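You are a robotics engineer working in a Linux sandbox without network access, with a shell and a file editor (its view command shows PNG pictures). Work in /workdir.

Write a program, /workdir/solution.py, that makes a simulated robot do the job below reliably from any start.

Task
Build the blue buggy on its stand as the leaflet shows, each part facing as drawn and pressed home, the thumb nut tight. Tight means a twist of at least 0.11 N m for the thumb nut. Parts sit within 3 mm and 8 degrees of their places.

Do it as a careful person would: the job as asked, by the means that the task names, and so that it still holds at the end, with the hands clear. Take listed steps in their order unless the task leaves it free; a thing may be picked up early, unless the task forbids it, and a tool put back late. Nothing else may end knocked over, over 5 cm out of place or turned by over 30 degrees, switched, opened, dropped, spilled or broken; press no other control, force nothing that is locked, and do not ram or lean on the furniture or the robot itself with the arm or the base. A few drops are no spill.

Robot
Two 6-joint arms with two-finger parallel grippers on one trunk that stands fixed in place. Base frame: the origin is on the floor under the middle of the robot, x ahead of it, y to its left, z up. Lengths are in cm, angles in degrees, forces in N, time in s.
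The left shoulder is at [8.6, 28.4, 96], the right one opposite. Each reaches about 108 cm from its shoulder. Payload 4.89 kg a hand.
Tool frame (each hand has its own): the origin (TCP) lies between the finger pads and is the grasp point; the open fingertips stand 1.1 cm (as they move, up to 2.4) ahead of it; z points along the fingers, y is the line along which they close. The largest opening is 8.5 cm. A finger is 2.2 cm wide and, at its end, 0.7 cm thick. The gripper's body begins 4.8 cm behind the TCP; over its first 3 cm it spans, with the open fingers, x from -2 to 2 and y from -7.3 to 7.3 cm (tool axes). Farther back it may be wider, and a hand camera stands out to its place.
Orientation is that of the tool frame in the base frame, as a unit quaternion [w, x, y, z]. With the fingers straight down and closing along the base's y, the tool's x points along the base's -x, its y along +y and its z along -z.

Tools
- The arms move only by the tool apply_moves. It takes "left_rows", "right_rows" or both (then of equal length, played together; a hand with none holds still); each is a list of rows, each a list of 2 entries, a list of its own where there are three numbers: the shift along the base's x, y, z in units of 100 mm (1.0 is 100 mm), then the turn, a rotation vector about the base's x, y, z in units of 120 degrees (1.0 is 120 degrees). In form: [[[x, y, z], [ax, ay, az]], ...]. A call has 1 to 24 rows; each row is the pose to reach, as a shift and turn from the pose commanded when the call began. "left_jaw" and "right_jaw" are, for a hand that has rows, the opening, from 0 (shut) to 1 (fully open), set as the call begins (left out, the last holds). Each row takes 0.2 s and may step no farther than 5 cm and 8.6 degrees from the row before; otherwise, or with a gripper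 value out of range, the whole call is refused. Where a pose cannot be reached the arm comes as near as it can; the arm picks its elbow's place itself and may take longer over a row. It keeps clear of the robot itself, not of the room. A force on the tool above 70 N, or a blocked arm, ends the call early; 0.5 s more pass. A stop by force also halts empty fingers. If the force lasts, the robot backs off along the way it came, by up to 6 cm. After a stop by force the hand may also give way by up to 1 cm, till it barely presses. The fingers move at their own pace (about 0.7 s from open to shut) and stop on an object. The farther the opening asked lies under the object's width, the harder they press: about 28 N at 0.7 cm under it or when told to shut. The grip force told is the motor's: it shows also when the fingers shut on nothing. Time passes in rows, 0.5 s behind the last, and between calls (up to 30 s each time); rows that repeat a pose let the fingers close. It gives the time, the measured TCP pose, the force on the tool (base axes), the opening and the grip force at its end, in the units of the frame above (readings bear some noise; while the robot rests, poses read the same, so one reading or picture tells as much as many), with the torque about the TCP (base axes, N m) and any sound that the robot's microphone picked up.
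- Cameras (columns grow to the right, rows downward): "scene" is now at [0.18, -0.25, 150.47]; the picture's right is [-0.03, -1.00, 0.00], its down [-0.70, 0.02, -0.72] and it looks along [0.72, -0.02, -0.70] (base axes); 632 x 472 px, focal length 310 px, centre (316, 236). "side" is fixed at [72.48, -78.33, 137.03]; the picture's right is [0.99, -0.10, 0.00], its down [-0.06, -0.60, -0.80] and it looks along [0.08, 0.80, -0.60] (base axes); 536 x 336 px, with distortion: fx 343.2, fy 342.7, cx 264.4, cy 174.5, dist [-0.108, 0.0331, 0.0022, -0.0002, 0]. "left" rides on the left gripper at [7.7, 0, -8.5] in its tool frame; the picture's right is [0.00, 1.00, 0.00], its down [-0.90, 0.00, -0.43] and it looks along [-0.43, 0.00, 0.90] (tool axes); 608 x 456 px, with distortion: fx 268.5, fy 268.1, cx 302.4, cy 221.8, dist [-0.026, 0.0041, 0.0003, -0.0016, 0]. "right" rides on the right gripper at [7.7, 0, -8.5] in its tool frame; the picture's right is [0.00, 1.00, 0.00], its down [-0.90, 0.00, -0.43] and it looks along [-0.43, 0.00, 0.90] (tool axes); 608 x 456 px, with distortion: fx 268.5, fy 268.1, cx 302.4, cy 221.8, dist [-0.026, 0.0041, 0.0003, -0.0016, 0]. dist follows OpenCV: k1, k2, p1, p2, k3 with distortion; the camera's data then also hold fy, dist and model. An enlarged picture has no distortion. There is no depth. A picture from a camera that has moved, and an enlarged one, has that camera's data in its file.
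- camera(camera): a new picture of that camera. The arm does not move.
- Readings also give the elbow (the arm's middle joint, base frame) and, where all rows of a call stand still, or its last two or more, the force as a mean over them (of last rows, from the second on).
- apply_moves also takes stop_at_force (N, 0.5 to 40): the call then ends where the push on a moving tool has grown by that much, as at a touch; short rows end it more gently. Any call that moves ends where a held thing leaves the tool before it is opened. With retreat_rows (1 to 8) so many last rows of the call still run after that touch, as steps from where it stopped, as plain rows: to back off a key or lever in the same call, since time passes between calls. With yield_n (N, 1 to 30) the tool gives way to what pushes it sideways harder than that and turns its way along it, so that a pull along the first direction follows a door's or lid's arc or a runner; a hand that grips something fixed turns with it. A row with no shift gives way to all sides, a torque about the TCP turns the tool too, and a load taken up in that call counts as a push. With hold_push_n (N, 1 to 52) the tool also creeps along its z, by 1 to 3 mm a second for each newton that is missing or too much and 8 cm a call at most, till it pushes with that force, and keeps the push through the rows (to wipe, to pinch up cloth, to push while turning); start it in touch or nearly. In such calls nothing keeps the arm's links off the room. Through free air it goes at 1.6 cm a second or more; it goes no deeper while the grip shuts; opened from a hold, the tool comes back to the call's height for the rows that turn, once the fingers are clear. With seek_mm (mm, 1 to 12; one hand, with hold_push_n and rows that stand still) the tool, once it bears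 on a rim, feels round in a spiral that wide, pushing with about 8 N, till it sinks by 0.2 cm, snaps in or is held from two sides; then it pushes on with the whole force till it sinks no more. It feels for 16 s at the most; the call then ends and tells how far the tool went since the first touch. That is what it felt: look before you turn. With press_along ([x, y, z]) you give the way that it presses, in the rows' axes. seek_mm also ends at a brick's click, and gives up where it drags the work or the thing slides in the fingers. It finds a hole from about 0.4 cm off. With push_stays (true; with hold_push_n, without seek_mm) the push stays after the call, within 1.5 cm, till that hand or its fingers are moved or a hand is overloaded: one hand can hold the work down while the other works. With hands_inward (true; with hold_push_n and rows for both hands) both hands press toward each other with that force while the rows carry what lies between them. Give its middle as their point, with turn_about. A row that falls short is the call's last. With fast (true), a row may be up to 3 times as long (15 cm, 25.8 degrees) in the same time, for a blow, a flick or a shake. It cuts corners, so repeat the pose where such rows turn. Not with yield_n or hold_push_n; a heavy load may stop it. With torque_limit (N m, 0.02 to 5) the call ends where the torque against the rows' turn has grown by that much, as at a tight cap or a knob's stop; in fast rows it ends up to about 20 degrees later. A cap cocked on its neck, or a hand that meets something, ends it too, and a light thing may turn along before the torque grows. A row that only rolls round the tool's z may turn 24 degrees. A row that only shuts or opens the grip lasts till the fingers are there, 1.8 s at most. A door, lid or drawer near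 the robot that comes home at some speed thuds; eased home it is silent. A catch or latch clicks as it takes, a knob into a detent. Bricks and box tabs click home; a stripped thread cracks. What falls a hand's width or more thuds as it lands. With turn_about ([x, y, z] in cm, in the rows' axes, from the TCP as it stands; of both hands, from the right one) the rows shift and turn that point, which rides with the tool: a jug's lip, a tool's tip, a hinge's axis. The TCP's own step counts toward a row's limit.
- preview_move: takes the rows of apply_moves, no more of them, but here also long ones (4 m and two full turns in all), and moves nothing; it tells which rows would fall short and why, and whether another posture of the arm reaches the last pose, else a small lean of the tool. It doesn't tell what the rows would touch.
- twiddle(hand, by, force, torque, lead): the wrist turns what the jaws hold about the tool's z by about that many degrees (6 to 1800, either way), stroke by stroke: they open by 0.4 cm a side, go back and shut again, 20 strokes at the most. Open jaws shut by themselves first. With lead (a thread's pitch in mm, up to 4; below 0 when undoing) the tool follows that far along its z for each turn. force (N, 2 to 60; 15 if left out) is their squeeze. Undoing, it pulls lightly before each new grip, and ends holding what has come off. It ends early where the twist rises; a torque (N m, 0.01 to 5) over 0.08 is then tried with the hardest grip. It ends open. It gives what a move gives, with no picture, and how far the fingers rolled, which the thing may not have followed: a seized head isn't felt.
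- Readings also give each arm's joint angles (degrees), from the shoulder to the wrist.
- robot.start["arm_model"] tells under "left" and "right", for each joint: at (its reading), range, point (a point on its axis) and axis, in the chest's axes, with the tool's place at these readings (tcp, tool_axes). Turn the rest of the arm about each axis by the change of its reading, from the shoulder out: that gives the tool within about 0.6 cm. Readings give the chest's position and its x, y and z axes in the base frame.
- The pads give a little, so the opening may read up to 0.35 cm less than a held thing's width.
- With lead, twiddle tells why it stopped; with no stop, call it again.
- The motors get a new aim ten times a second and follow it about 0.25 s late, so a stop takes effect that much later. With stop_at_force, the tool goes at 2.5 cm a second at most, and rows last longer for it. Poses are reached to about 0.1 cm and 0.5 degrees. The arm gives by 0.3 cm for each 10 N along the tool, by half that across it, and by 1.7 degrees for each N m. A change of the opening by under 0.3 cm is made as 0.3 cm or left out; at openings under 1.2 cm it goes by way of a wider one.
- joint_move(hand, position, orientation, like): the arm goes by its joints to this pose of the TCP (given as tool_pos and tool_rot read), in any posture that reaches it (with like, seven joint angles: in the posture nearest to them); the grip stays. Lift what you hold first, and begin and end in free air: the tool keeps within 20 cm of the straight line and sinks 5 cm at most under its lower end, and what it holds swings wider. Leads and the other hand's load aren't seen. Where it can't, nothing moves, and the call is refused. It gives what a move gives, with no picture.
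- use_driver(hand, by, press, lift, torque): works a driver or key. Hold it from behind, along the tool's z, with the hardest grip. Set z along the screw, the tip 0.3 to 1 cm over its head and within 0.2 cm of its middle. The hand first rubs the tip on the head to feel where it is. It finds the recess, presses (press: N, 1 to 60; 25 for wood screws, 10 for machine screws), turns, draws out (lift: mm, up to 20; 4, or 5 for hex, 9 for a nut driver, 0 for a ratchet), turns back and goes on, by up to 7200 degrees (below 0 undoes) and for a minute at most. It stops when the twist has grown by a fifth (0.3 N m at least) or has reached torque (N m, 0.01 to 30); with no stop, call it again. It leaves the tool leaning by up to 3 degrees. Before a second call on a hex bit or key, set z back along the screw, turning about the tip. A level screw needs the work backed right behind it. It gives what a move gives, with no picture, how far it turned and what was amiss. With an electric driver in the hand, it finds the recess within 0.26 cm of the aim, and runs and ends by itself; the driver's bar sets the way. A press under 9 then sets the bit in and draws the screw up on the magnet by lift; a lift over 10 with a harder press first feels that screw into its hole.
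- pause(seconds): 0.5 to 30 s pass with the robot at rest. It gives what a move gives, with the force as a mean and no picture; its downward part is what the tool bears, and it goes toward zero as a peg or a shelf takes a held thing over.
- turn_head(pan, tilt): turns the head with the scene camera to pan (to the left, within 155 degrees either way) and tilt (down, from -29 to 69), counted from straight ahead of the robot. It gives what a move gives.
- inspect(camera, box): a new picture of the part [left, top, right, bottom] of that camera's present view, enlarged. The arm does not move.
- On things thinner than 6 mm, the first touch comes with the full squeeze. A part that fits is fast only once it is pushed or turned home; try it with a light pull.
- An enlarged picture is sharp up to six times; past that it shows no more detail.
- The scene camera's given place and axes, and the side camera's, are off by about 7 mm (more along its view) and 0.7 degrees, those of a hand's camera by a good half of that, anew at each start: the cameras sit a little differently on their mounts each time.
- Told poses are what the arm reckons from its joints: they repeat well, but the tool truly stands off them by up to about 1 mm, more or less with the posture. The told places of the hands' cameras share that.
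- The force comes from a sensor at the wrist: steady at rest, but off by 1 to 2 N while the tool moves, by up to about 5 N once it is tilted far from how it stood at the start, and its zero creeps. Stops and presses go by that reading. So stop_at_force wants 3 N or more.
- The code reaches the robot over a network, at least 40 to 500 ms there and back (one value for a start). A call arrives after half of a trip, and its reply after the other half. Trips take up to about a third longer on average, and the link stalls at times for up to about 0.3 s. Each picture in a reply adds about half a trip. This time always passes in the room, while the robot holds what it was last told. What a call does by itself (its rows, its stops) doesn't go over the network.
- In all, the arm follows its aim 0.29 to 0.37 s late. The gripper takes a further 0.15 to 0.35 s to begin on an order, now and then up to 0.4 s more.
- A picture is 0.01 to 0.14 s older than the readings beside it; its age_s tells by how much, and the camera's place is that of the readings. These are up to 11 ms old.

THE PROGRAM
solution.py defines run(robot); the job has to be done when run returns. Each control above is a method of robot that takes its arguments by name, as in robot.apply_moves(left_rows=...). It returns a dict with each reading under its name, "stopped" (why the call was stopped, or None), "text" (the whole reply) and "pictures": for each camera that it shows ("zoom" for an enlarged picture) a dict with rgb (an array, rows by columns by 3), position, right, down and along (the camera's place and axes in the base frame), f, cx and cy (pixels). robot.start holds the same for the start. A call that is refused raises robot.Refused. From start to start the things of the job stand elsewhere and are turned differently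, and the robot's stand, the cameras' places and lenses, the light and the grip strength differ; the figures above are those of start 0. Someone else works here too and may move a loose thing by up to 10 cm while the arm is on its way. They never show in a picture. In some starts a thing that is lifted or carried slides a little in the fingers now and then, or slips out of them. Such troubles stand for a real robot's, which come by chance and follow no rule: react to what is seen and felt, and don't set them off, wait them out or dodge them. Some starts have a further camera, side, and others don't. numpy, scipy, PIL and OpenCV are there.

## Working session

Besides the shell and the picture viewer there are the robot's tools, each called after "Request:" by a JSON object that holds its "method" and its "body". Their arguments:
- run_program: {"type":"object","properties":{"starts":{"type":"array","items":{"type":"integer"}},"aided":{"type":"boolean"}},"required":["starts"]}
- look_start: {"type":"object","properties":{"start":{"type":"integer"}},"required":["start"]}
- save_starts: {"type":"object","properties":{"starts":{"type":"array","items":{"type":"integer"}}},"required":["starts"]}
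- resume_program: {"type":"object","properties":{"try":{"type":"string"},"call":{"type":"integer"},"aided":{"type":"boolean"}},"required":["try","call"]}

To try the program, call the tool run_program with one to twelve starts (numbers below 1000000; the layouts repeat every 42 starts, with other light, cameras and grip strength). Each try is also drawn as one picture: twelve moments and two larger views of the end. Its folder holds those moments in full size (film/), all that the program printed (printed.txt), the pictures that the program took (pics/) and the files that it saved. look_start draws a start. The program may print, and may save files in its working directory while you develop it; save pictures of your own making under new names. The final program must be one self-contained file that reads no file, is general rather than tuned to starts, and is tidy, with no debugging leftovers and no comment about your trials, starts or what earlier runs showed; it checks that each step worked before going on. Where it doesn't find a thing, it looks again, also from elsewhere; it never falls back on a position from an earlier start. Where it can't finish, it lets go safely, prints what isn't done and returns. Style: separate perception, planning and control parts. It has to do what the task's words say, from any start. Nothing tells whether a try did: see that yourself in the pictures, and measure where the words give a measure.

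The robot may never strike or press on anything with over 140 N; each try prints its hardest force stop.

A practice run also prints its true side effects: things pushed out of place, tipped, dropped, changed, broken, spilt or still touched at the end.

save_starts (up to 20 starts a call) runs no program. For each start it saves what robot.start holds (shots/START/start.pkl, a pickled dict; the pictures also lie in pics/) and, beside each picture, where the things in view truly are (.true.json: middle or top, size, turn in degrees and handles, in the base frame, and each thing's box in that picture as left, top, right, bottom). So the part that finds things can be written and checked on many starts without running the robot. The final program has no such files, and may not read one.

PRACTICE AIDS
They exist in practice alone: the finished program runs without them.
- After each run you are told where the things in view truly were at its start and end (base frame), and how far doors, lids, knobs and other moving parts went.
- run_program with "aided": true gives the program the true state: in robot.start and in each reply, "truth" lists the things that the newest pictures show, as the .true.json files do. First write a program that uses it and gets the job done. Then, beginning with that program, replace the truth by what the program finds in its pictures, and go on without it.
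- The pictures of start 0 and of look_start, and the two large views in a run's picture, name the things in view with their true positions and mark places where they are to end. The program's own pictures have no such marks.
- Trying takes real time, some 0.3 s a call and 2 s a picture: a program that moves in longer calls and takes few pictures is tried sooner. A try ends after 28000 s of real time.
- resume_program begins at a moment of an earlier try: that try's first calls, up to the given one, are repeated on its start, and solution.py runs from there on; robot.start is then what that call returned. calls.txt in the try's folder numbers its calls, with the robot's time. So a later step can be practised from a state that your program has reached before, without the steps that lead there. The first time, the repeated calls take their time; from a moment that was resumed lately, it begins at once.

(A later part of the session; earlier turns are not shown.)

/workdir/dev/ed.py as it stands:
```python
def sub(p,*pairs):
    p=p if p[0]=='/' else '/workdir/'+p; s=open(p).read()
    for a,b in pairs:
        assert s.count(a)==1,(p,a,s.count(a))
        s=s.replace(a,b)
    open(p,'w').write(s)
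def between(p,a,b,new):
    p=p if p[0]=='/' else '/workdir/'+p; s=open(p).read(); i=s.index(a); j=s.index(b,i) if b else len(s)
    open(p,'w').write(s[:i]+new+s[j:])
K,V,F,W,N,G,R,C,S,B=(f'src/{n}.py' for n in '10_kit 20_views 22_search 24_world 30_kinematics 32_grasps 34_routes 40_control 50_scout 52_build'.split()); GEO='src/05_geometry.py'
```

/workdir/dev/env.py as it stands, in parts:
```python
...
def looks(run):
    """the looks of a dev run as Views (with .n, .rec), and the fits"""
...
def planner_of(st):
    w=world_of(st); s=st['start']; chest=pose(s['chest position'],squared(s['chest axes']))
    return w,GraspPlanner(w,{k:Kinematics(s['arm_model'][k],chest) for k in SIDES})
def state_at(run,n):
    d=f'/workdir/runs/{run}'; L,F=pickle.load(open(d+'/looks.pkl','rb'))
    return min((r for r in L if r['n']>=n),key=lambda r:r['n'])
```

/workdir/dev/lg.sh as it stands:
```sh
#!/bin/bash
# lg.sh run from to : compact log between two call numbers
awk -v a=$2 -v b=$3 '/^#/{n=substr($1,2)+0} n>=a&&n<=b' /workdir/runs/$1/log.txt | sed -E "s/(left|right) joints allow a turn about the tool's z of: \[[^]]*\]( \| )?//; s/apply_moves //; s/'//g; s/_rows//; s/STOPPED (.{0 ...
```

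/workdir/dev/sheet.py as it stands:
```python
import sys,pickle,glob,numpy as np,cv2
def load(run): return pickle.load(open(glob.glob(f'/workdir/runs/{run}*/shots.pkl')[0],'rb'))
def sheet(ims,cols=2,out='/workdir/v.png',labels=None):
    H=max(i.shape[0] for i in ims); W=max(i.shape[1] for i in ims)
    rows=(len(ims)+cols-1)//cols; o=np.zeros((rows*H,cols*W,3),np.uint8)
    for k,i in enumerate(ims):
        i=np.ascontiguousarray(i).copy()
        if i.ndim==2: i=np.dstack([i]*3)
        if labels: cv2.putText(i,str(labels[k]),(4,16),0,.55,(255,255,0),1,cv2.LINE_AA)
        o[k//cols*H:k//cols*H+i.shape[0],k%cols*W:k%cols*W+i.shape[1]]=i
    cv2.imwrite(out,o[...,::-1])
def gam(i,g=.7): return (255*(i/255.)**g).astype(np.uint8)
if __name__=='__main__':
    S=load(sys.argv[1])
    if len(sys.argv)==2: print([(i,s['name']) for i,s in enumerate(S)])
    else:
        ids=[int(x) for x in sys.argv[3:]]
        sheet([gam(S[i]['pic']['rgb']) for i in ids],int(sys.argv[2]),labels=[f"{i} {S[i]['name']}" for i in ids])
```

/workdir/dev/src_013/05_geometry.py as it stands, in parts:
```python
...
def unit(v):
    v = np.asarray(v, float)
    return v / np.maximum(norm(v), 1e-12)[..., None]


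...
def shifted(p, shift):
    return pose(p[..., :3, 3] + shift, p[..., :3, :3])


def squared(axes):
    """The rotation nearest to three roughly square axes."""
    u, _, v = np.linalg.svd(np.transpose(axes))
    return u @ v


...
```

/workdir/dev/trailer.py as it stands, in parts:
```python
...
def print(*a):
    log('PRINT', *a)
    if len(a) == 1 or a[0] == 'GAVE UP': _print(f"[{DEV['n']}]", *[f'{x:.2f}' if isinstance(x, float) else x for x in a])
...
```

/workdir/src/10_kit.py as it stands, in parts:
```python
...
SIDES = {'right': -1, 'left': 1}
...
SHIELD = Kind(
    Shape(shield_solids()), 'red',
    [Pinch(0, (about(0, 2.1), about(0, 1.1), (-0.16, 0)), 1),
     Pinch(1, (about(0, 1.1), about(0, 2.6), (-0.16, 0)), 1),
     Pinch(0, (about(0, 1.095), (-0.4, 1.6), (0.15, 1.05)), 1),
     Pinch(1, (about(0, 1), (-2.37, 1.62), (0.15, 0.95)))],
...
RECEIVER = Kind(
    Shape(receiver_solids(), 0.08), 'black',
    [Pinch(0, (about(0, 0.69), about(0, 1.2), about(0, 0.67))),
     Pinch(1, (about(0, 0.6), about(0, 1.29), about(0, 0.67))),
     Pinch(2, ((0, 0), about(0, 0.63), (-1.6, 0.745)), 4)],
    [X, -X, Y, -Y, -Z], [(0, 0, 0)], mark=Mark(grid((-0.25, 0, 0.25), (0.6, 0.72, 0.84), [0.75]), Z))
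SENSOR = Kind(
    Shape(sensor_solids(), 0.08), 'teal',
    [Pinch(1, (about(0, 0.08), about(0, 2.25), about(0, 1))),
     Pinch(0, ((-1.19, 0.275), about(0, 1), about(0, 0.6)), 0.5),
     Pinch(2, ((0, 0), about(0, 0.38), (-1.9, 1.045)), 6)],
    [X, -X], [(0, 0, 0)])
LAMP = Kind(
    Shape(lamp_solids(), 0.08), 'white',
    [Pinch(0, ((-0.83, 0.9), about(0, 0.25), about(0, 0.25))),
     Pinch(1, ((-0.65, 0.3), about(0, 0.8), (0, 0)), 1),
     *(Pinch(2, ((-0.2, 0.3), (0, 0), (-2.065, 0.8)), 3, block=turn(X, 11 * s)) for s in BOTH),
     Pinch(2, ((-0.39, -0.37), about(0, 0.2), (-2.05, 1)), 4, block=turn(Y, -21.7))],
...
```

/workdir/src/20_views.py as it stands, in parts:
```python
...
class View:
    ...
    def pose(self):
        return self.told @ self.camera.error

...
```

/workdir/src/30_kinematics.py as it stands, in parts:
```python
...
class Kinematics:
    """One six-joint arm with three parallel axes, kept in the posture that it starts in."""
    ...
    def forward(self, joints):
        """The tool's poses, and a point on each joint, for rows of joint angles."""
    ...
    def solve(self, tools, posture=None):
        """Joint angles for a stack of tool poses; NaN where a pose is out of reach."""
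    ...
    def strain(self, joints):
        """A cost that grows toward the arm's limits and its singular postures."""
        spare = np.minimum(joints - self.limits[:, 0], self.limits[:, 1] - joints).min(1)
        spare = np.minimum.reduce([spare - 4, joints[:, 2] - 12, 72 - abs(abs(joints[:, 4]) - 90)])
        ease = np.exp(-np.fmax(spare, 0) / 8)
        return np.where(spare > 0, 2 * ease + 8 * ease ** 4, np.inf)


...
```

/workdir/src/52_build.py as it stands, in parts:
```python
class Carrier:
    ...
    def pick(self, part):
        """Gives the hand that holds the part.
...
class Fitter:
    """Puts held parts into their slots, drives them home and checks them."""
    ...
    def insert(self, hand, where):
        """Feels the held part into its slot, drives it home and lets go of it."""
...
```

```bash
cd /workdir; grep -h "would meet\|out of reach" runs/0[12]*/log.txt | sed -E 's/F\[[^]]*\]//' | cut -c1-260 | tail -20; grep -l "would meet" runs/0[12]*/log.txt | tr '\n' ' '; cat dev/env.py | head -60; cat dev/r18.py
```

```text
#485 1167.0 apply_moves {'right_rows': 9} -> [78.53, 14.35, 81.92]  gap 6.05  right hand out of reach, approached as far as the arm can: row 9 (row 9: the arm would meet the robot's body; short by 0.4 cm and 1.0 degrees)
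#486 1168.1 apply_moves {'right_rows': 1, 'stop_at_force': 10} -> [78.62, 14.33, 81.8]  gap 6.05  right hand out of reach, approached as far as the arm can: row 1 (row 1: the arm would meet the robot's body; short by 1.0 cm and 1.0 degrees)
#441 1105.5 apply_moves {'right_rows': 11, 'right_jaw': 0.71} -> [78.82, 14.0, 81.07]  gap 6.05  right hand out of reach, approached as far as the arm can: row 11 (row 11: the arm would meet the robot's body; short by 0.9 cm and 3.0 degrees)
#534 1257.7 apply_moves {'left_rows': 9} -> [77.15, -11.26, 81.03]  gap 5.98  left hand out of reach, approached as far as the arm can: row 8 (row 8: the arm would meet the robot's body; short by 2.2 cm and 4.0 degrees)
#541 1274.7 apply_moves {'left_rows': 10} -> [78.16, -13.52, 80.29]  gap 5.98  left hand out of reach, approached as far as the arm can: row 10 (row 10: the arm would meet the robot's body; short by 0.3 cm and 7.0 degrees)
#548 1291.6 apply_moves {'left_rows': 11} -> [77.98, -13.73, 80.27]  gap 5.98  left hand out of reach, approached as far as the arm can: row 11 (row 11: the arm would meet the robot's body; short by 0.3 cm and 6.0 degrees)
#555 1308.5 apply_moves {'left_rows': 10} -> [78.15, -13.51, 80.29]  gap 5.98  left hand out of reach, approached as far as the arm can: row 10 (row 10: the arm would meet the robot's body; short by 0.3 cm and 6.0 degrees)
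#562 1325.5 apply_moves {'left_rows': 11} -> [78.13, -13.6, 80.27]  gap 5.98  left hand out of reach, approached as far as the arm can: row 11 (row 11: the arm would meet the robot's body; short by 0.3 cm and 7.0 degrees)
runs/022_start92/log.txt runs/023_start134/log.txt runs/023_start137/log.txt import sys,os,glob,json,time,pickle; sys.path.insert(0,'/workdir/dev')
from sheet import *
for _f in sorted(glob.glob('/workdir/src/*.py')): exec(compile(open(_f).read(),_f,'exec'))
np.set_printoptions(precision=2,suppress=True,linewidth=200)
def overlay(v,items,col=(0,255,0),im=None):
    if im is None: im=gam(v.rgb.astype(np.uint8)).copy()
    for i,(sh,T) in enumerate(items):
        _,pts,_,w=sh.contour(apply(inverse(T),v.eye),1500); pts=apply(T,pts)
        if len(pts)==0: continue
        for (a,b) in v.project(pts[v.shows(pts,items[:i]+items[i+1:])]): cv2.circle(im,(int(a*16+8),int(b*16+8)),8,col,-1,cv2.LINE_AA,4)
    return im
KINDS={'motor':MOTOR,'clamp':CLAMP,'nut':NUT,'wheel':WHEEL,'controller':CONTROLLER,'shield':SHIELD,'pack':BATTERY,'receiver':RECEIVER,'sensor':SENSOR,'lamp':LAMP}
RUNS=['009_start0','010_start6','010_start9','010_start15','010_start22']
def dataset(run):
    """views, chassis pose, [(name, hand, pose, views)]"""
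    S=load(run); ch,errs=pickle.load(open(f'/workdir/dev/cal_{run}.pkl','rb')); P=pickle.load(open('/workdir/dev/poses.pkl','rb')); cams={}
    for s in S:
        if s['hand'] not in cams: cams[s['hand']]=Camera(s['pic']); cams[s['hand']].error=errs[s['hand']]
        s['v']=View(s['pic'],cams[s['hand']],[(gripper_shape(8.5),pose(*s['tool']))] if 'tool' in s else [])
    for h in cams: learn_white([s['v'] for s in S if s['hand']==h and s['name'][:2] in('ch','C','L','R')])
    L=[s for s in S if s['hand']!='scene' and s['name'][:2] not in('ch','ca')]
    return S,ch,[(L[i]['name'].split('_')[0],L[i]['hand'],P[run,i//3],[s['v'] for s in L[i:i+3]]) for i in range(0,len(L),3)],{'left':P[run,'lcard'],'right':P[run,'rcard']}
from PIL import Image
def looks(run):
    """the looks of a dev run as Views (with .n, .rec), and the fits"""
    d=f'/workdir/runs/{run}'; L,F=pickle.load(open(d+'/looks.pkl','rb'))
    files=sorted(glob.glob(d+'/pics/*_zoom.png'),key=lambda f:int(os.path.basename(f).split('_')[0]))[-len(L):]; out={}
    for rec,f in zip(L,files):
        j=json.load(open(f[:-4]+'.json')); pic=dict(rgb=np.array(Image.open(f).convert('RGB')),f=rec['focal'],cx=rec['centre'][0]+.5,cy=rec['centre'][1]+.5,position=rec['told'][:3,3],right=rec['told'][:3,0],down=rec['told'][:3,1],along=rec['told'][:3,2])
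        cam=Camera(pic); st=rec['state']
        cam.error,cam.white=(st['head'][1:] if rec['side']=='scene' else st['hands'][rec['side']][:2])
        v=View(pic,cam,[(gripper_shape(round(rec['gap'],1)),rec['tool'])] if rec['side']!='scene' else []); v.n=rec['n']; v.rec=rec; v.file=f; out[v.n]=v
    return out,F
def world_of(st):
    w=World(); w.chassis.pose,w.stand.pose,w.level,w.edge,w.bare_places=(st[k] for k in('chassis','stand','level','edge','bare'))
    for s,c in w.cards.items(): c.pose=st['cards'][s]
    for p,v in zip(w.parts,st['parts']): p.pose,p.fitted,p.doubtful=v
    return w
SHAPES={'chassis':CHASSIS,**{k:v.shape for k,v in KINDS.items()}}
def planner_of(st):
    w=world_of(st); s=st['start']; chest=pose(s['chest position'],squared(s['chest axes']))
    return w,GraspPlanner(w,{k:Kinematics(s['arm_model'][k],chest) for k in SIDES})
def state_at(run,n):
    d=f'/workdir/runs/{run}'; L,F=pickle.load(open(d+'/looks.pkl','rb'))
    return min((r for r in L if r['n']>=n),key=lambda r:r['n'])
from env import *
def case(run,idx,n):
    V,F=looks(run); st=state_at(run,n)['state']; w,pl=planner_of(st); p=w.parts[idx]
    c=[T for ns,s,l,T in F if n in ns and l=='find_near']
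    if c: p.pose=c[0]
    return w,pl,p
if __name__=='__main__':
  for run,idx,n in (('022_start92',11,543),('022_start91',12,589),('022_start46',12,488),('022_start95',12,546)):
    w,pl,p=case(run,idx,n); relief=Relief(w,p); ahead,lying=pl.onward(relief,p); H=holds_of(LAMP)
    print(run,p.middle,p.pose[2,:3],'edge',w.edge,'lying',lying,'low',apply(p.pose,p.shape.outline)[:,2].min()-w.level)
    for side in SIDES:
        c,_=least_over_twins(LAMP,p.pose,H,partial(pl.stance,side,relief)); f=pl.fitting(side,relief,p,H)[0]
        for wd in np.unique(H.widths):
            m=H.widths==wd
            print('  ',side,round(wd,2),m.sum(),'stance',np.isfinite(c[m]).sum(),'ahead',np.isfinite(ahead[side][m]).sum(),'both',np.isfinite((c+ahead[side])[m]).sum(),'fit',np.isfinite(f[m]).sum())
```

```bash
cd /workdir/dev; cat > r30.py <<'EOF'
from r18 import *
for run,n,idx in (('023_start137',531,10),('023_start134',440,10)):
    V,F=looks(run); st=state_at(run,n)['state']; w,pl=planner_of(st); p=w.parts[idx]
    c=[T for ns,s,l,T in F if n in ns and l=='find_near']
    if c: p.pose=c[0]
    k=pl.pick(p); tool=k.twin@k.hold.poses; arm=pl.arms[k.side]
    for dz in (0,3.5):
        j=arm.solve(shifted(tool,dz*Z)[None]); print(run,k.side,round(k.cost,1),tool[:3,3],'z',tool[:3,2],'x',tool[:3,0],j[0]); 
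    print(arm.forward(j)[1][0].round(1).tolist()); print(arm.limits.T)
EOF
python3 r30.py; grep -n "joint angles" ../runs/023_start137/calls.txt | head -2; sed -n 530,536p ../runs/023_start137/calls.txt | cut -c1-200
```

```text
023_start137 left 16.3 [ 78.22 -13.68  76.55] z [ 0.66  0.65 -0.38] x [0.27 0.27 0.92] [ 43.22  89.46  17.37 111.58 157.29 -95.13]
023_start137 left 16.3 [ 78.22 -13.68  76.55] z [ 0.66  0.65 -0.38] x [0.27 0.27 0.92] [ 43.22  85.36  20.77 110.88 157.29 -95.13]
[[6.0, 42.0, 96.0], [-3.5, 31.9, 96.0], [36.4, 12.4, 99.4], [63.8, -13.3, 88.5], [55.1, -22.6, 88.5], [68.9, -22.9, 85.5]]
[[-170.  -95.    2.  -66. -170. -175.]
 [ 170.  112.  164.  273.  170.  175.]]
023_start134 right 17.3 [78.81 14.78 77.15] z [ 0.67 -0.55 -0.49] x [ 0.38 -0.32  0.87] [  42.6    85.31   23.63  122.57  149.49 -105.61]
023_start134 right 17.3 [78.81 14.78 77.15] z [ 0.67 -0.55 -0.49] x [ 0.38 -0.32  0.87] [  42.6    81.77   25.79  121.19  149.49 -105.61]
[[6.0, -42.0, 96.0], [-3.4, -31.8, 96.0], [36.5, -13.0, 102.1], [64.0, 12.3, 90.2], [55.4, 21.6, 90.2], [69.3, 22.6, 87.7]]
[[-170.  -95.    2.  -66. -170. -175.]
 [ 170.  112.  164.  273.  170.  175.]]
530 1246.2 s apply_moves
531 1246.3 s inspect
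532 1252.0 s apply_moves
533 1255.3 s apply_moves
534 1257.7 s apply_moves
535 1261.1 s apply_moves
536 1261.2 s inspect
```

```bash
cd /workdir/dev; cat > r31.py <<'EOF'
from env import *
out=[]
for d in sorted(glob.glob('/workdir/runs/02[123]_*')):
    L,F=pickle.load(open(d+'/looks.pkl','rb')); s=L[0]['state']['start']; chest=pose(s['chest position'],squared(s['chest axes']))
    A={k:Kinematics(s['arm_model'][k],chest) for k in SIDES}
    for r in L:
        if r['side']!='scene':
            j=A[r['side']].solve(r['tool'][None])[0]; out.append((j[4],j[5],j[3],j[2],d[-12:],r['n'],r['side'],r['load']))
J=np.array([o[:4] for o in out]); print(len(J),np.nanpercentile(J[:,0],[0,.1,1,50,99,99.9,100]))
for o in sorted((o for o in out if o[0]>136),key=lambda o:-o[0])[:40]: print(np.round(o[:4]),*o[4:])
EOF
python3 r31.py
```

```text
6365 [ 23.05  34.03  41.47  87.78 134.87 144.13 149.27]
[149. -98. 144.  82.] /022_start47 451 right receiver
[148. -98. 144.  82.] /022_start47 446 right None
[ 147. -142.  207.  101.] /023_start90 557 right receiver
[ 146. -143.  207.  101.] /023_start90 552 right None
[ 145. -144.  209.  102.] /021_start16 545 left distance sensor
[ 145. -144.  179.   55.] /021_start42 531 left left lamp
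[ 144. -144.  209.  103.] /021_start16 540 left None
[ 144. -132.  191.  103.] /023_start62 441 right None
[ 144. -132.  191.  103.] /023_start62 446 right receiver
[ 143. -146.  175.   43.] /022_start47 562 left left lamp
[ 142. -135.  190.   98.] /021_start22 423 right receiver
[ 142. -123.  146.   44.] /022_start44 507 left None
[142.  33. 181.  55.] 023_start137 590 left None
[ 142. -123.  145.   44.] /022_start44 512 left right lamp
[ 142. -135.  194.  104.] /022_start48 511 right receiver
[142. -81. 126.  83.] /022_start66 380 right None
[142. -81. 126.  83.] /022_start66 385 right receiver
[ 141. -134.  189.   98.] /021_start22 418 right None
[ 141. -135.  193.  104.] /022_start48 506 right None
[141.  35. 178.  56.] 023_start137 595 left distance sensor
[ 139. -128.  170.   83.] /023_start68 572 left left lamp
[ 139. -128.  170.   82.] /023_start68 567 left None
[ 139. -145.  178.   58.] 023_start137 671 left left lamp
[ 139. -152.  212.   99.] /022_start91 472 right receiver
[139. -40.  55.  21.] /022_start44 547 left left lamp
[139. -41.  55.  21.] /022_start44 546 left left lamp
[ 138. -151.  211.   99.] /022_start91 467 right None
[ 138. -146.  179.   58.] 023_start137 666 left None
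[ 138. -142.  172.   59.] /021_start43 476 left None
[ 137. -142.  172.   59.] /021_start43 481 left distance sensor
[ 137. -144.  197.   94.] /022_start44 452 right None
[ 137. -144.  171.   55.] /022_start92 458 left None
[ 136. -142.  173.   61.] 023_start108 484 left distance sensor
[136.  52. 183. 105.] /021_start20 472 right receiver
[136. -65. 108.  77.] /022_start27 483 right right lamp
[ 136. -144.  197.   95.] /022_start44 457 right receiver
[ 136. -142.  173.   61.] /022_start66 481 left None
[ 136. -145.  171.   55.] /022_start92 463 left receiver
[ 136. -142.  173.   61.] 023_start108 479 left None
[136.  53. 184. 105.] /021_start20 467 right None
```

```bash
cd /workdir/dev; cat > r31.py <<'EOF'
from env import *
out=[]
for d in sorted(glob.glob('/workdir/runs/02[123]_*')):
    L,F=pickle.load(open(d+'/looks.pkl','rb')); s=L[0]['state']['start']; chest=pose(s['chest position'],squared(s['chest axes']))
    A={k:Kinematics(s['arm_model'][k],chest) for k in SIDES}
    for r in L:
        if r['side']!='scene':
            j=A[r['side']].solve(r['tool'][None])[0]; out.append((*j,d[-12:],r['n'],r['side'],r['load']))
J=np.array([o[:6] for o in out]); print(len(J),np.nanpercentile(J[:,0],[0,.1,1,50,99,99.9,100]))
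for o in sorted((o for o in out if o[0]>30),key=lambda o:-o[0])[:16]: print(np.round(o[:6]),*o[6:])
print()
for o in sorted((o for o in out if o[0]>25 and o[1]>60),key=lambda o:-o[0])[:10]: print(np.round(o[:6]),*o[6:])
EOF
python3 r31.py
```

```text
6365 [-26.74 -26.05 -16.58  13.17  34.23  43.06  49.07]
[ 49.  90.  24. 171. 134.  24.] /021_start22 480 right None
[ 49.  88.  26. 170. 134.  25.] /021_start22 485 right distance sensor
[  47.   76.   55.  179.  145. -144.] /021_start42 531 left left lamp
[  45.   82.   43.  175.  143. -146.] /022_start47 562 left left lamp
[ 44.  75.  55. 181. 142.  33.] 023_start137 590 left None
[ 44.  73.  56. 178. 141.  35.] 023_start137 595 left distance sensor
[  43.   70.   59.  172.  138. -142.] /021_start43 476 left None
[  43.   71.   59.  172.  137. -142.] /021_start43 481 left distance sensor
[  42.   69.   61.  173.  136. -142.] 023_start108 479 left None
[  42.   69.   61.  173.  136. -142.] 023_start108 484 left distance sensor
[  42.   73.   58.  178.  139. -145.] 023_start137 671 left left lamp
[  42.   69.   61.  173.  136. -142.] /022_start66 481 left None
[  42.   72.   58.  179.  138. -146.] 023_start137 666 left None
[  42.   69.   62.  174.  136. -143.] /022_start66 486 left distance sensor
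[  41.   72.   57.  174.  136. -143.] /021_start27 596 left left lamp
[  41.   72.   55.  171.  137. -144.] /022_start92 458 left None

[ 49.  90.  24. 171. 134.  24.] /021_start22 480 right None
[ 49.  88.  26. 170. 134.  25.] /021_start22 485 right distance sensor
[  47.   76.   55.  179.  145. -144.] /021_start42 531 left left lamp
[  45.   82.   43.  175.  143. -146.] /022_start47 562 left left lamp
[ 44.  75.  55. 181. 142.  33.] 023_start137 590 left None
[ 44.  73.  56. 178. 141.  35.] 023_start137 595 left distance sensor
[  43.   70.   59.  172.  138. -142.] /021_start43 476 left None
[  43.   71.   59.  172.  137. -142.] /021_start43 481 left distance sensor
[  42.   69.   61.  173.  136. -142.] 023_start108 479 left None
[  42.   69.   61.  173.  136. -142.] 023_start108 484 left distance sensor
```

```bash
cd /workdir; cat > /tmp/e2.py <<'EOF'
import sys; sys.path.insert(0,'/workdir/dev')
from ed import *
sub(N,
('''        """A cost that grows toward the arm's limits and its singular postures."""
''','''        """A cost that grows toward the arm's limits, singular postures and folds onto itself."""
'''),
("""        spare = np.minimum.reduce([spare - 4, joints[:, 2] - 12, 72 - abs(abs(joints[:, 4]) - 90)])
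""","""        fold, bend, roll = joints[:, [2, 4, 5]].T
        camera_to_forearm = 149 + (roll + 100) ** 2 / 80 - bend
        spare = np.minimum.reduce([spare - 4, fold - 12, 72 - abs(abs(bend) - 90), camera_to_forearm])
"""))
EOF
python3 /tmp/e2.py; cd dev; python3 r30.py; cd ..; for c in 023_start134:508 023_start88:313 023_start108:564 023_start64:564; do r=${c%%:*}; n=${c##*:}; echo "== $r"; dev/lg.sh $r $((n-12)) $n 170 | grep -v "inspect\|FIT pick\|find_near" | tail -14; done
```

```text
023_start137 right 23.2 [ 79.72 -12.18  77.36] z [-0. -0. -1.] x [-0.71 -0.7   0.  ] [ 12.38  54.02  65.6  119.52  90.08 -32.43]
023_start137 right 23.2 [ 79.72 -12.18  77.36] z [-0. -0. -1.] x [-0.71 -0.7   0.  ] [ 12.38  51.59  64.63 116.11  90.08 -32.43]
[[6.0, -42.0, 96.0], [3.0, -28.5, 96.0], [38.4, -34.2, 122.4], [72.7, -26.7, 105.1], [70.0, -14.3, 105.1], [79.7, -12.2, 95.1]]
[[-170.  -95.    2.  -66. -170. -175.]
 [ 170.  112.  164.  273.  170.  175.]]
023_start134 left 18.0 [78.54 15.   77.34] z [ 0.67 -0.55 -0.49] x [ 0.38 -0.32  0.87] [  0.2   59.04 100.06 212.84  56.57 157.89]
023_start134 left 18.0 [78.54 15.   77.34] z [ 0.67 -0.55 -0.49] x [ 0.38 -0.32  0.87] [  0.2   54.59 101.66 209.99  56.57 157.89]
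[[6.0, 42.0, 96.0], [6.0, 28.2, 96.0], [40.7, 41.2, 120.6], [56.4, 41.1, 84.7], [56.4, 28.4, 84.7], [69.0, 22.9, 87.9]]
[[-170.  -95.    2.  -66. -170. -175.]
 [ 170.  112.  164.  273.  170.  175.]]
== 023_start134
#496 1233.2 {right: 1, right_jaw: 0.28} -> [74.01, -34.72, 77.64] F[0.0, -0.9, -0.4] gap 2.45  
#497 1235.2 {right: 5} -> [74.01, -34.72, 81.1] F[0.0, -0.6, -0.5] gap 2.45  
== locate right lamp
#498 1237.4 {right: 2, right_jaw: 1.0} -> [71.57, -37.08, 86.61] F[-0.1, -0.8, -0.3] gap 8.47  
#500 1241.1 {right: 12, right_jaw: 1.0} -> [72.3, -31.56, 86.65] F[-0.5, -0.8, 0.0] gap 8.47  
#501 1242.6 {right: 3} -> [72.52, -30.27, 86.61] F[-0.4, -0.6, 0.3] gap 8.47  
   PICK right lamp right cost 41.0 hold 6.0 w 2.87 open 3.5 tilt 23 at [-1.83 -1.52 -0.35]
#503 1246.4 {right: 4, right_jaw: 0.41} -> [73.31, -33.16, 80.24] F[-0.7, -0.4, -0.4] gap 3.48  
#505 1248.1 {right: 2} -> [73.3, -33.18, 79.11] F[-0.4, -0.5, -0.7] gap 3.48  
#506 1250.4 {right: 7, stop_at_force: 5} -> [73.39, -33.17, 76.69] F[-0.4, -1.1, -0.9] gap 3.48  
#507 1251.9 {right: 1, right_jaw: 0.0} -> [73.39, -33.16, 76.71] F[-0.2, -1.0, -0.3] gap 2.85  
#508 1253.9 {right: 5} -> [73.37, -33.18, 80.14] F[-0.9, -0.9, -0.9] gap 0.0 STOPPED stopped in row 5 (right hand): the held thing left the tool; the commanded pose is no
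PRINT right lamp: it has slipped out of the fingers
== 023_start88
===== install driver shield from call 302 real 1381
   PICK driver shield right cost 0.8 hold 0.3 w 3.99 open 5.5 tilt 10 at [ 0.26 -0.38  2.5 ]
#303 739.0 {left: 15, left_jaw: 1.0} -> [51.94, 46.97, 105.96] F[-0.6, 0.5, 0.1] gap 8.52  
#304 742.2 {right: 12, right_jaw: 0.65} -> [74.21, -41.24, 85.16] F[0.3, 0.3, 0.9] gap 5.52  
#305 743.5 {right: 3} -> [78.62, -40.11, 80.97] F[0.1, 0.1, 1.0] gap 5.52  
#307 744.7 {right: 2} -> [78.64, -40.11, 79.92] F[1.1, 0.5, 1.7] gap 5.52  
#308 746.8 {right: 7, stop_at_force: 5} -> [78.62, -40.16, 77.48] F[0.5, -0.5, 1.1] gap 5.52  
#309 748.7 {right: 1, right_jaw: 0.0} -> [78.62, -40.16, 77.5] F[0.7, -0.4, 1.1] gap 4.08  
#310 750.5 {right: 5} -> [78.62, -40.16, 81.02] F[0.8, 0.3, 0.2] gap 4.08  
   FIT find_in_hand shield [311] e0.67 p0.62 n359 [ 79.03 -39.85  78.54] up [-0.03 -0.    1.  ] [ 0.05  0.04 -0.01 -0.64  0.13 -0.3 ]
   PLACE slot=True [74.51 -4.97 80.93] up [0. 0. 1.] tilt 8
#312 752.6 {right: 2} -> [78.65, -40.16, 86.0] F[0.4, 0.2, 0.0] gap 4.08  
#313 754.4 {right: 12} -> [77.41, -28.89, 85.97] F[0.4, -0.3, 0.8] gap 0.0 STOPPED stopped in row 5 (right hand): the held thing left the tool; the commanded pose is now 
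PRINT driver shield: it has slipped out of the fingers
== 023_start108
#553 1342.9 {right: 12, right_jaw: 1.0} -> [77.72, -16.04, 87.04] F[0.9, -0.2, 0.4] gap 8.53  
#554 1344.4 {right: 3} -> [78.89, -16.16, 87.04] F[1.0, -0.9, 1.0] gap 8.53  
   PICK left lamp right cost 19.6 hold 3.7 w 1.73 open 3.2 tilt 26 at [ 0.04 -1.65  2.02]
#556 1348.1 {right: 4, right_jaw: 0.38} -> [76.94, -15.09, 80.96] F[2.2, -1.2, 2.1] gap 3.21  
#558 1349.8 {right: 2} -> [76.95, -15.13, 79.89] F[1.3, -2.0, 1.5] gap 3.21  
#559 1352.0 {right: 7, stop_at_force: 5} -> [76.94, -15.12, 77.49] F[0.9, -1.5, 1.3] gap 3.21  
#560 1353.8 {right: 1, right_jaw: 0.0} -> [76.96, -15.12, 77.51] F[0.3, -1.6, 3.7] gap 1.73  
#561 1355.7 {right: 5} -> [76.97, -15.14, 80.98] F[1.2, -1.2, 0.7] gap 1.73  
   FIT find_in_hand lamp [562] e0.74 p0.15 n87 [ 75.84 -13.15  78.76] up [-0.01 -0.98  0.2 ] [ 0.05  0.1  -0.09  0.12  0.1   0.08]
   PLACE slot=True [69.68  3.71 80.97] up [ 0. -0.  1.] tilt 53
#563 1358.5 {right: 2} -> [76.99, -15.15, 87.89] F[1.0, -1.5, 0.2] gap 1.73  
#564 1360.0 {right: 12} -> [76.16, -13.16, 87.92] F[1.6, -2.1, 1.1] gap 0.0 STOPPED stopped in row 4 (right hand): the held thing left the tool; the commanded pose is now
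PRINT left lamp: it has slipped out of the fingers
== 023_start64
#552 1234.2 {right: 3} -> [77.89, -17.9, 87.13] F[-1.0, -0.5, -0.3] gap 8.47  
   PICK left lamp right cost 17.9 hold 2.4 w 1.73 open 2.3 tilt 64 at [ 0.04 -0.9   2.18]
#554 1239.1 {right: 12, right_jaw: 0.27} -> [77.18, -23.29, 80.98] F[-0.8, 2.8, -0.4] gap 2.35  
#555 1240.0 {right: 1} -> [77.12, -23.88, 80.25] F[-0.8, 3.2, -1.0] gap 2.35  
#557 1241.3 {right: 2} -> [77.03, -23.88, 79.13] F[-0.2, 2.9, -0.7] gap 2.35  
#558 1243.5 {right: 7, stop_at_force: 5} -> [77.09, -23.91, 76.71] F[-0.6, 2.8, -1.5] gap 2.35  
#559 1244.8 {right: 1, right_jaw: 0.0} -> [77.09, -23.91, 76.72] F[-1.1, 3.4, -0.8] gap 1.73  
#560 1246.6 {right: 5} -> [77.07, -23.9, 80.25] F[-0.6, 2.4, -1.5] gap 1.73  
   FIT find_in_hand lamp [561] e0.84 p0.55 n170 [ 78.91 -22.12  78.79] up [-0.01 -0.98  0.2 ] [0.02 0.03 0.02 0.03 0.04 0.19]
   PLACE slot=True [74.72 -1.27 81.  ] up [0. 0. 1.] tilt 15
#562 1249.2 {right: 2} -> [77.03, -23.9, 88.18] F[-0.6, 2.9, -1.2] gap 1.73  
#563 1252.3 {right: 12} -> [76.13, -15.0, 88.29] F[-0.5, 2.0, -1.5] gap 1.73  
#564 1254.2 {right: 12} -> [75.6, -10.65, 88.21] F[-0.5, 1.7, 0.1] gap 0.0 STOPPED stopped in row 7 (right hand): the held thing left the tool; the commanded pose is now 
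PRINT left lamp: it has slipped out of the fingers
```

```bash
cd /workdir; cat dev/build.py; tail -12 dev/trailer.py; head -20 dev/x_tip.py
```

```text
"""build.py [final] [state=path] [stop=name] [exp=file]"""
import sys,glob,base64,zlib
a=dict((x.split('=',1)+[''])[:2] for x in sys.argv[1:])
s=''.join(open(f).read() for f in sorted(glob.glob('/workdir/src/*.py')))
if 'final' in a: s=''.join(l for l in s.splitlines(True) if '#DEV' not in l)
else:
    st=base64.b64encode(zlib.compress(open(a['state'],'rb').read())).decode() if 'state' in a else None
    n=int(a['state'].split('_')[-1][:-4]) if st else 0
    s+=f'\nSTATE = {st!r}\nFIRST_CALL = {n}\nSTOP_AT = {a.get("stop")!r}\nEXPERIMENT = None\n'
    if 'exp' in a: s+=open(a['exp']).read()
    s+=open('/workdir/dev/trailer.py').read()
compile(s,'solution.py','exec'); open('/workdir/solution.py','w').write(s); print(len(s.split('\n')),'lines')
    else: _init(self, robot)
    st = state['start'] if state else robot.start
    DEV['start'] = {**{k: st[k] for k in ('arm_model', 'chest position', 'chest axes')},
                    'pictures': {n: {**{k: v for k, v in p.items() if k != 'rgb'}, 'shape': p['rgb'].shape} for n, p in st['pictures'].items()}}
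    DEV['builder'] = self
Builder.__init__ = init
_run = run
def run(robot):
    try: (EXPERIMENT or _run)(robot)
    except Exception: print(traceback.format_exc()[-900:])
    pickle.dump((DEV['looks'], FITS), open('looks.pkl', 'wb'))
    _print('calls', DEV['n'], 'pictures', len(DEV['looks']), 'real', int(time.time() - DEV['t0']))
def EXPERIMENT(robot):
    b = Builder(robot); b.arms.park_both()
    for side, y in (('right', -8), ('left', 8)):
        h = b.arms.hands[side]
        for gap in (0, 4, 8.5) if side == 'right' else (0,):
            top = pose((63.5, y, 74 + fingertip(gap) + 0.3), DOWN)
            h.follow(straight_path(h.pose, shifted(top, 12 * Z)), gap); h.follow(straight_path(h.pose, top, 2))
            h.feel(shifted(top, -1.6 * Z), 3, 0.08); out = []
            for k in range(3):
                r = h._play([h.pose] * 3); out.append((r[side + '_tool_pos'][2], r[side + '_ft_force'][2]))
                h._play([shifted(h.pose, 0.07 * Z)])
            print(side, gap, h.gap, fingertip(h.gap), out)
            h.follow(straight_path(h.pose, shifted(top, 12 * Z)))
        h.follow(straight_path(h.pose, h.parking))
    print(r['text'])
```

```bash
cd /workdir; cat > dev/x_bias.py <<'EOF'
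_lu = Fitter._line_up
_ins = Fitter.insert
BIAS = {}
def _insert(self, hand, where):
    part = hand.load
    BIAS['now'] = None
    if part.kind in (RECEIVER, SENSOR, LAMP, SHIELD) and part not in BIAS:
        rng = np.random.default_rng(int(abs(hand.pose[:3, 3]).sum() * 1000))
        BIAS[part] = BIAS['now'] = rng.choice([-1, 1]) * rng.uniform(0.2, 0.3) if part.kind is not LAMP or rng.random() < 0.5 else None
        print(f"BIAS {part.slot.name} {BIAS['now']}")
    return _ins(self, hand, where)
def _line_up(self, hand, place):
    c = _lu(self, hand, place)
    if BIAS['now']:
        s = (hand.pose @ hand.mount)[:3, 3] - hand.load.middle
        c = shifted(c, BIAS['now'] * unit(s * (1, 1, 0)))
    return c
Fitter.insert, Fitter._line_up = _insert, _line_up
EOF
grep -n "class Part" -B3 -A28 src/24_world.py | head -60; python3 dev/build.py exp=dev/x_bias.py
```

```text
3012 lines
```

```bash
cd /workdir; grep -n "^class \|^@dataclass" src/24_world.py src/20_views.py src/22_search.py; sed -n 1,110p src/24_world.py
```

```text
src/24_world.py:3:@dataclass(eq=False)
src/24_world.py:4:class Thing:
src/24_world.py:34:class World:
src/20_views.py:23:class Camera:
src/20_views.py:41:class View:
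src/20_views.py:86:@dataclass
src/20_views.py:87:class EdgeHits:
src/20_views.py:138:@dataclass
src/20_views.py:139:class Fit:
src/22_search.py:72:class Finder:


@dataclass(eq=False)
class Thing:
    """Something on the table, and its pose if that is known.

    A part is fast once it has snapped in or is tight, and fitted once it has been checked.
    It's unread while its mark hasn't been seen.
    """
    shape: Shape
    pose: np.ndarray = None
    slot: Slot = None
    doubtful: bool = False
    unread: bool = False
    fast: bool = False
    fitted: bool = False
    regrasps: int = 0
    blocked_ways: tuple = ()

    @property
    def kind(self):
        return self.slot.kind

    @property
    def middle(self):
        return apply(self.pose, self.shape.middle)

    @property
    def half_turns(self):
        """Its pose, and the one that only a mark tells from it."""
        return self.pose @ pose(rot=turn(Z, [0, 180]))


class World:
    """What is believed about the table and the things on it."""

    USUAL_TABLE_HEIGHT = 74.0

    def __init__(self):
        self.chassis, self.stand = Thing(CHASSIS), Thing(STAND)
        self.cards = {side: Thing(shape) for side, shape in CARDS.items()}
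        self.parts = [Thing(slot.kind.shape, slot=slot) for slot in SLOTS]
        self.level = self.USUAL_TABLE_HEIGHT
        self.edge = None
        self.bare_places = np.zeros((0, 2))

    def things(self, *but):
        """The shapes and poses of all that has been found."""
        return [(thing.shape, thing.pose)
                for thing in (self.chassis, self.stand, *self.cards.values(), *self.parts)
                if thing.pose is not None and thing not in but]

    def goal(self, part):
        return self.chassis.pose @ part.slot.place

    def way_in(self, part):
        return self.chassis.pose[:3, :3] @ part.slot.way

    def set_up(self, chassis):
        """Takes the chassis, level on its stand, as the measure of the table's height."""
        self.chassis.pose = self.stand.pose = chassis
        self.level = chassis[2, 3] - STAND_HEIGHT

    def move_chassis(self, where):
        """Moves the buggy and its stand over the table."""
        where = levelled(shifted(where, Z * (self.chassis.pose - where)[2, 3]))
        change = where @ inverse(self.chassis.pose)
        for thing in (self.chassis, self.stand, *(part for part in self.parts if part.fitted)):
            thing.pose = change @ thing.pose

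    def floor_under(self, point):
        """The height of the table, card or chassis plate at a place."""
        if np.all(abs(apply(inverse(self.chassis.pose), point)[:2]) < (10, 5)):
            return self.level + STAND_HEIGHT
        on_card = any(np.all(abs(apply(inverse(card.pose), point)[:2]) < (11.5, 10))
                      for card in self.cards.values() if card.pose is not None)
        return self.level + CARD_THICKNESS * on_card

    def floors_near(self, point):
        """The heights at which a thing near a place may rest."""
        floors = [self.floor_under(point + 2 * shift) - self.level for shift in (X, Y, -X, -Y)]
        lowest, highest = min(*floors, CARD_THICKNESS), min(3.2 * max(floors) + 0.4, STAND_HEIGHT + 4.5)
        return self.level + np.arange(lowest, highest, 0.3)

    def resting_places(self):
        """Points on the bare table and on the cards."""
        on_card = grid(np.arange(-8, 9), np.arange(-7, 8), [CARD_THICKNESS])
        return np.concatenate([np.insert(self.bare_places, 2, self.level, axis=1),
                               *(apply(card.pose, on_card) for card in self.cards.values())])

    def within_work_area(self, points):
        across = points[..., :2] - self.chassis.pose[:2, 3]
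        return (points[..., 0] > self.edge) & (across[..., 0] < 30) & (abs(across[..., 1]) < 56)


def blobs(strength, width, count):
    """The pixels where a map, blurred to this width, peaks highest."""
    smooth = cv2.GaussianBlur(strength, (0, 0), width)
    peaks = np.argwhere((smooth == ndimage.maximum_filter(smooth, int(3 * width))) & (smooth > 0.04))
    return peaks[np.argsort(-smooth[tuple(peaks.T)])[:count], ::-1]


def unexplained(view, paint, things):
    """The chance of a paint at each pixel, save where known things show that paint."""
    chance = paint_chances(view, cv2.GaussianBlur(view.rgb, (0, 0), 0.8))[..., PAINTS.index(paint)]
    chance = np.ascontiguousarray(chance)
    for shape, where in [*things, *view.blockers]:
        for solid in shape.solids:
            if paint == solid.paint or paint == 'white' and solid.paint == 'silver':
                corners = apply(where, solid.corners)
```

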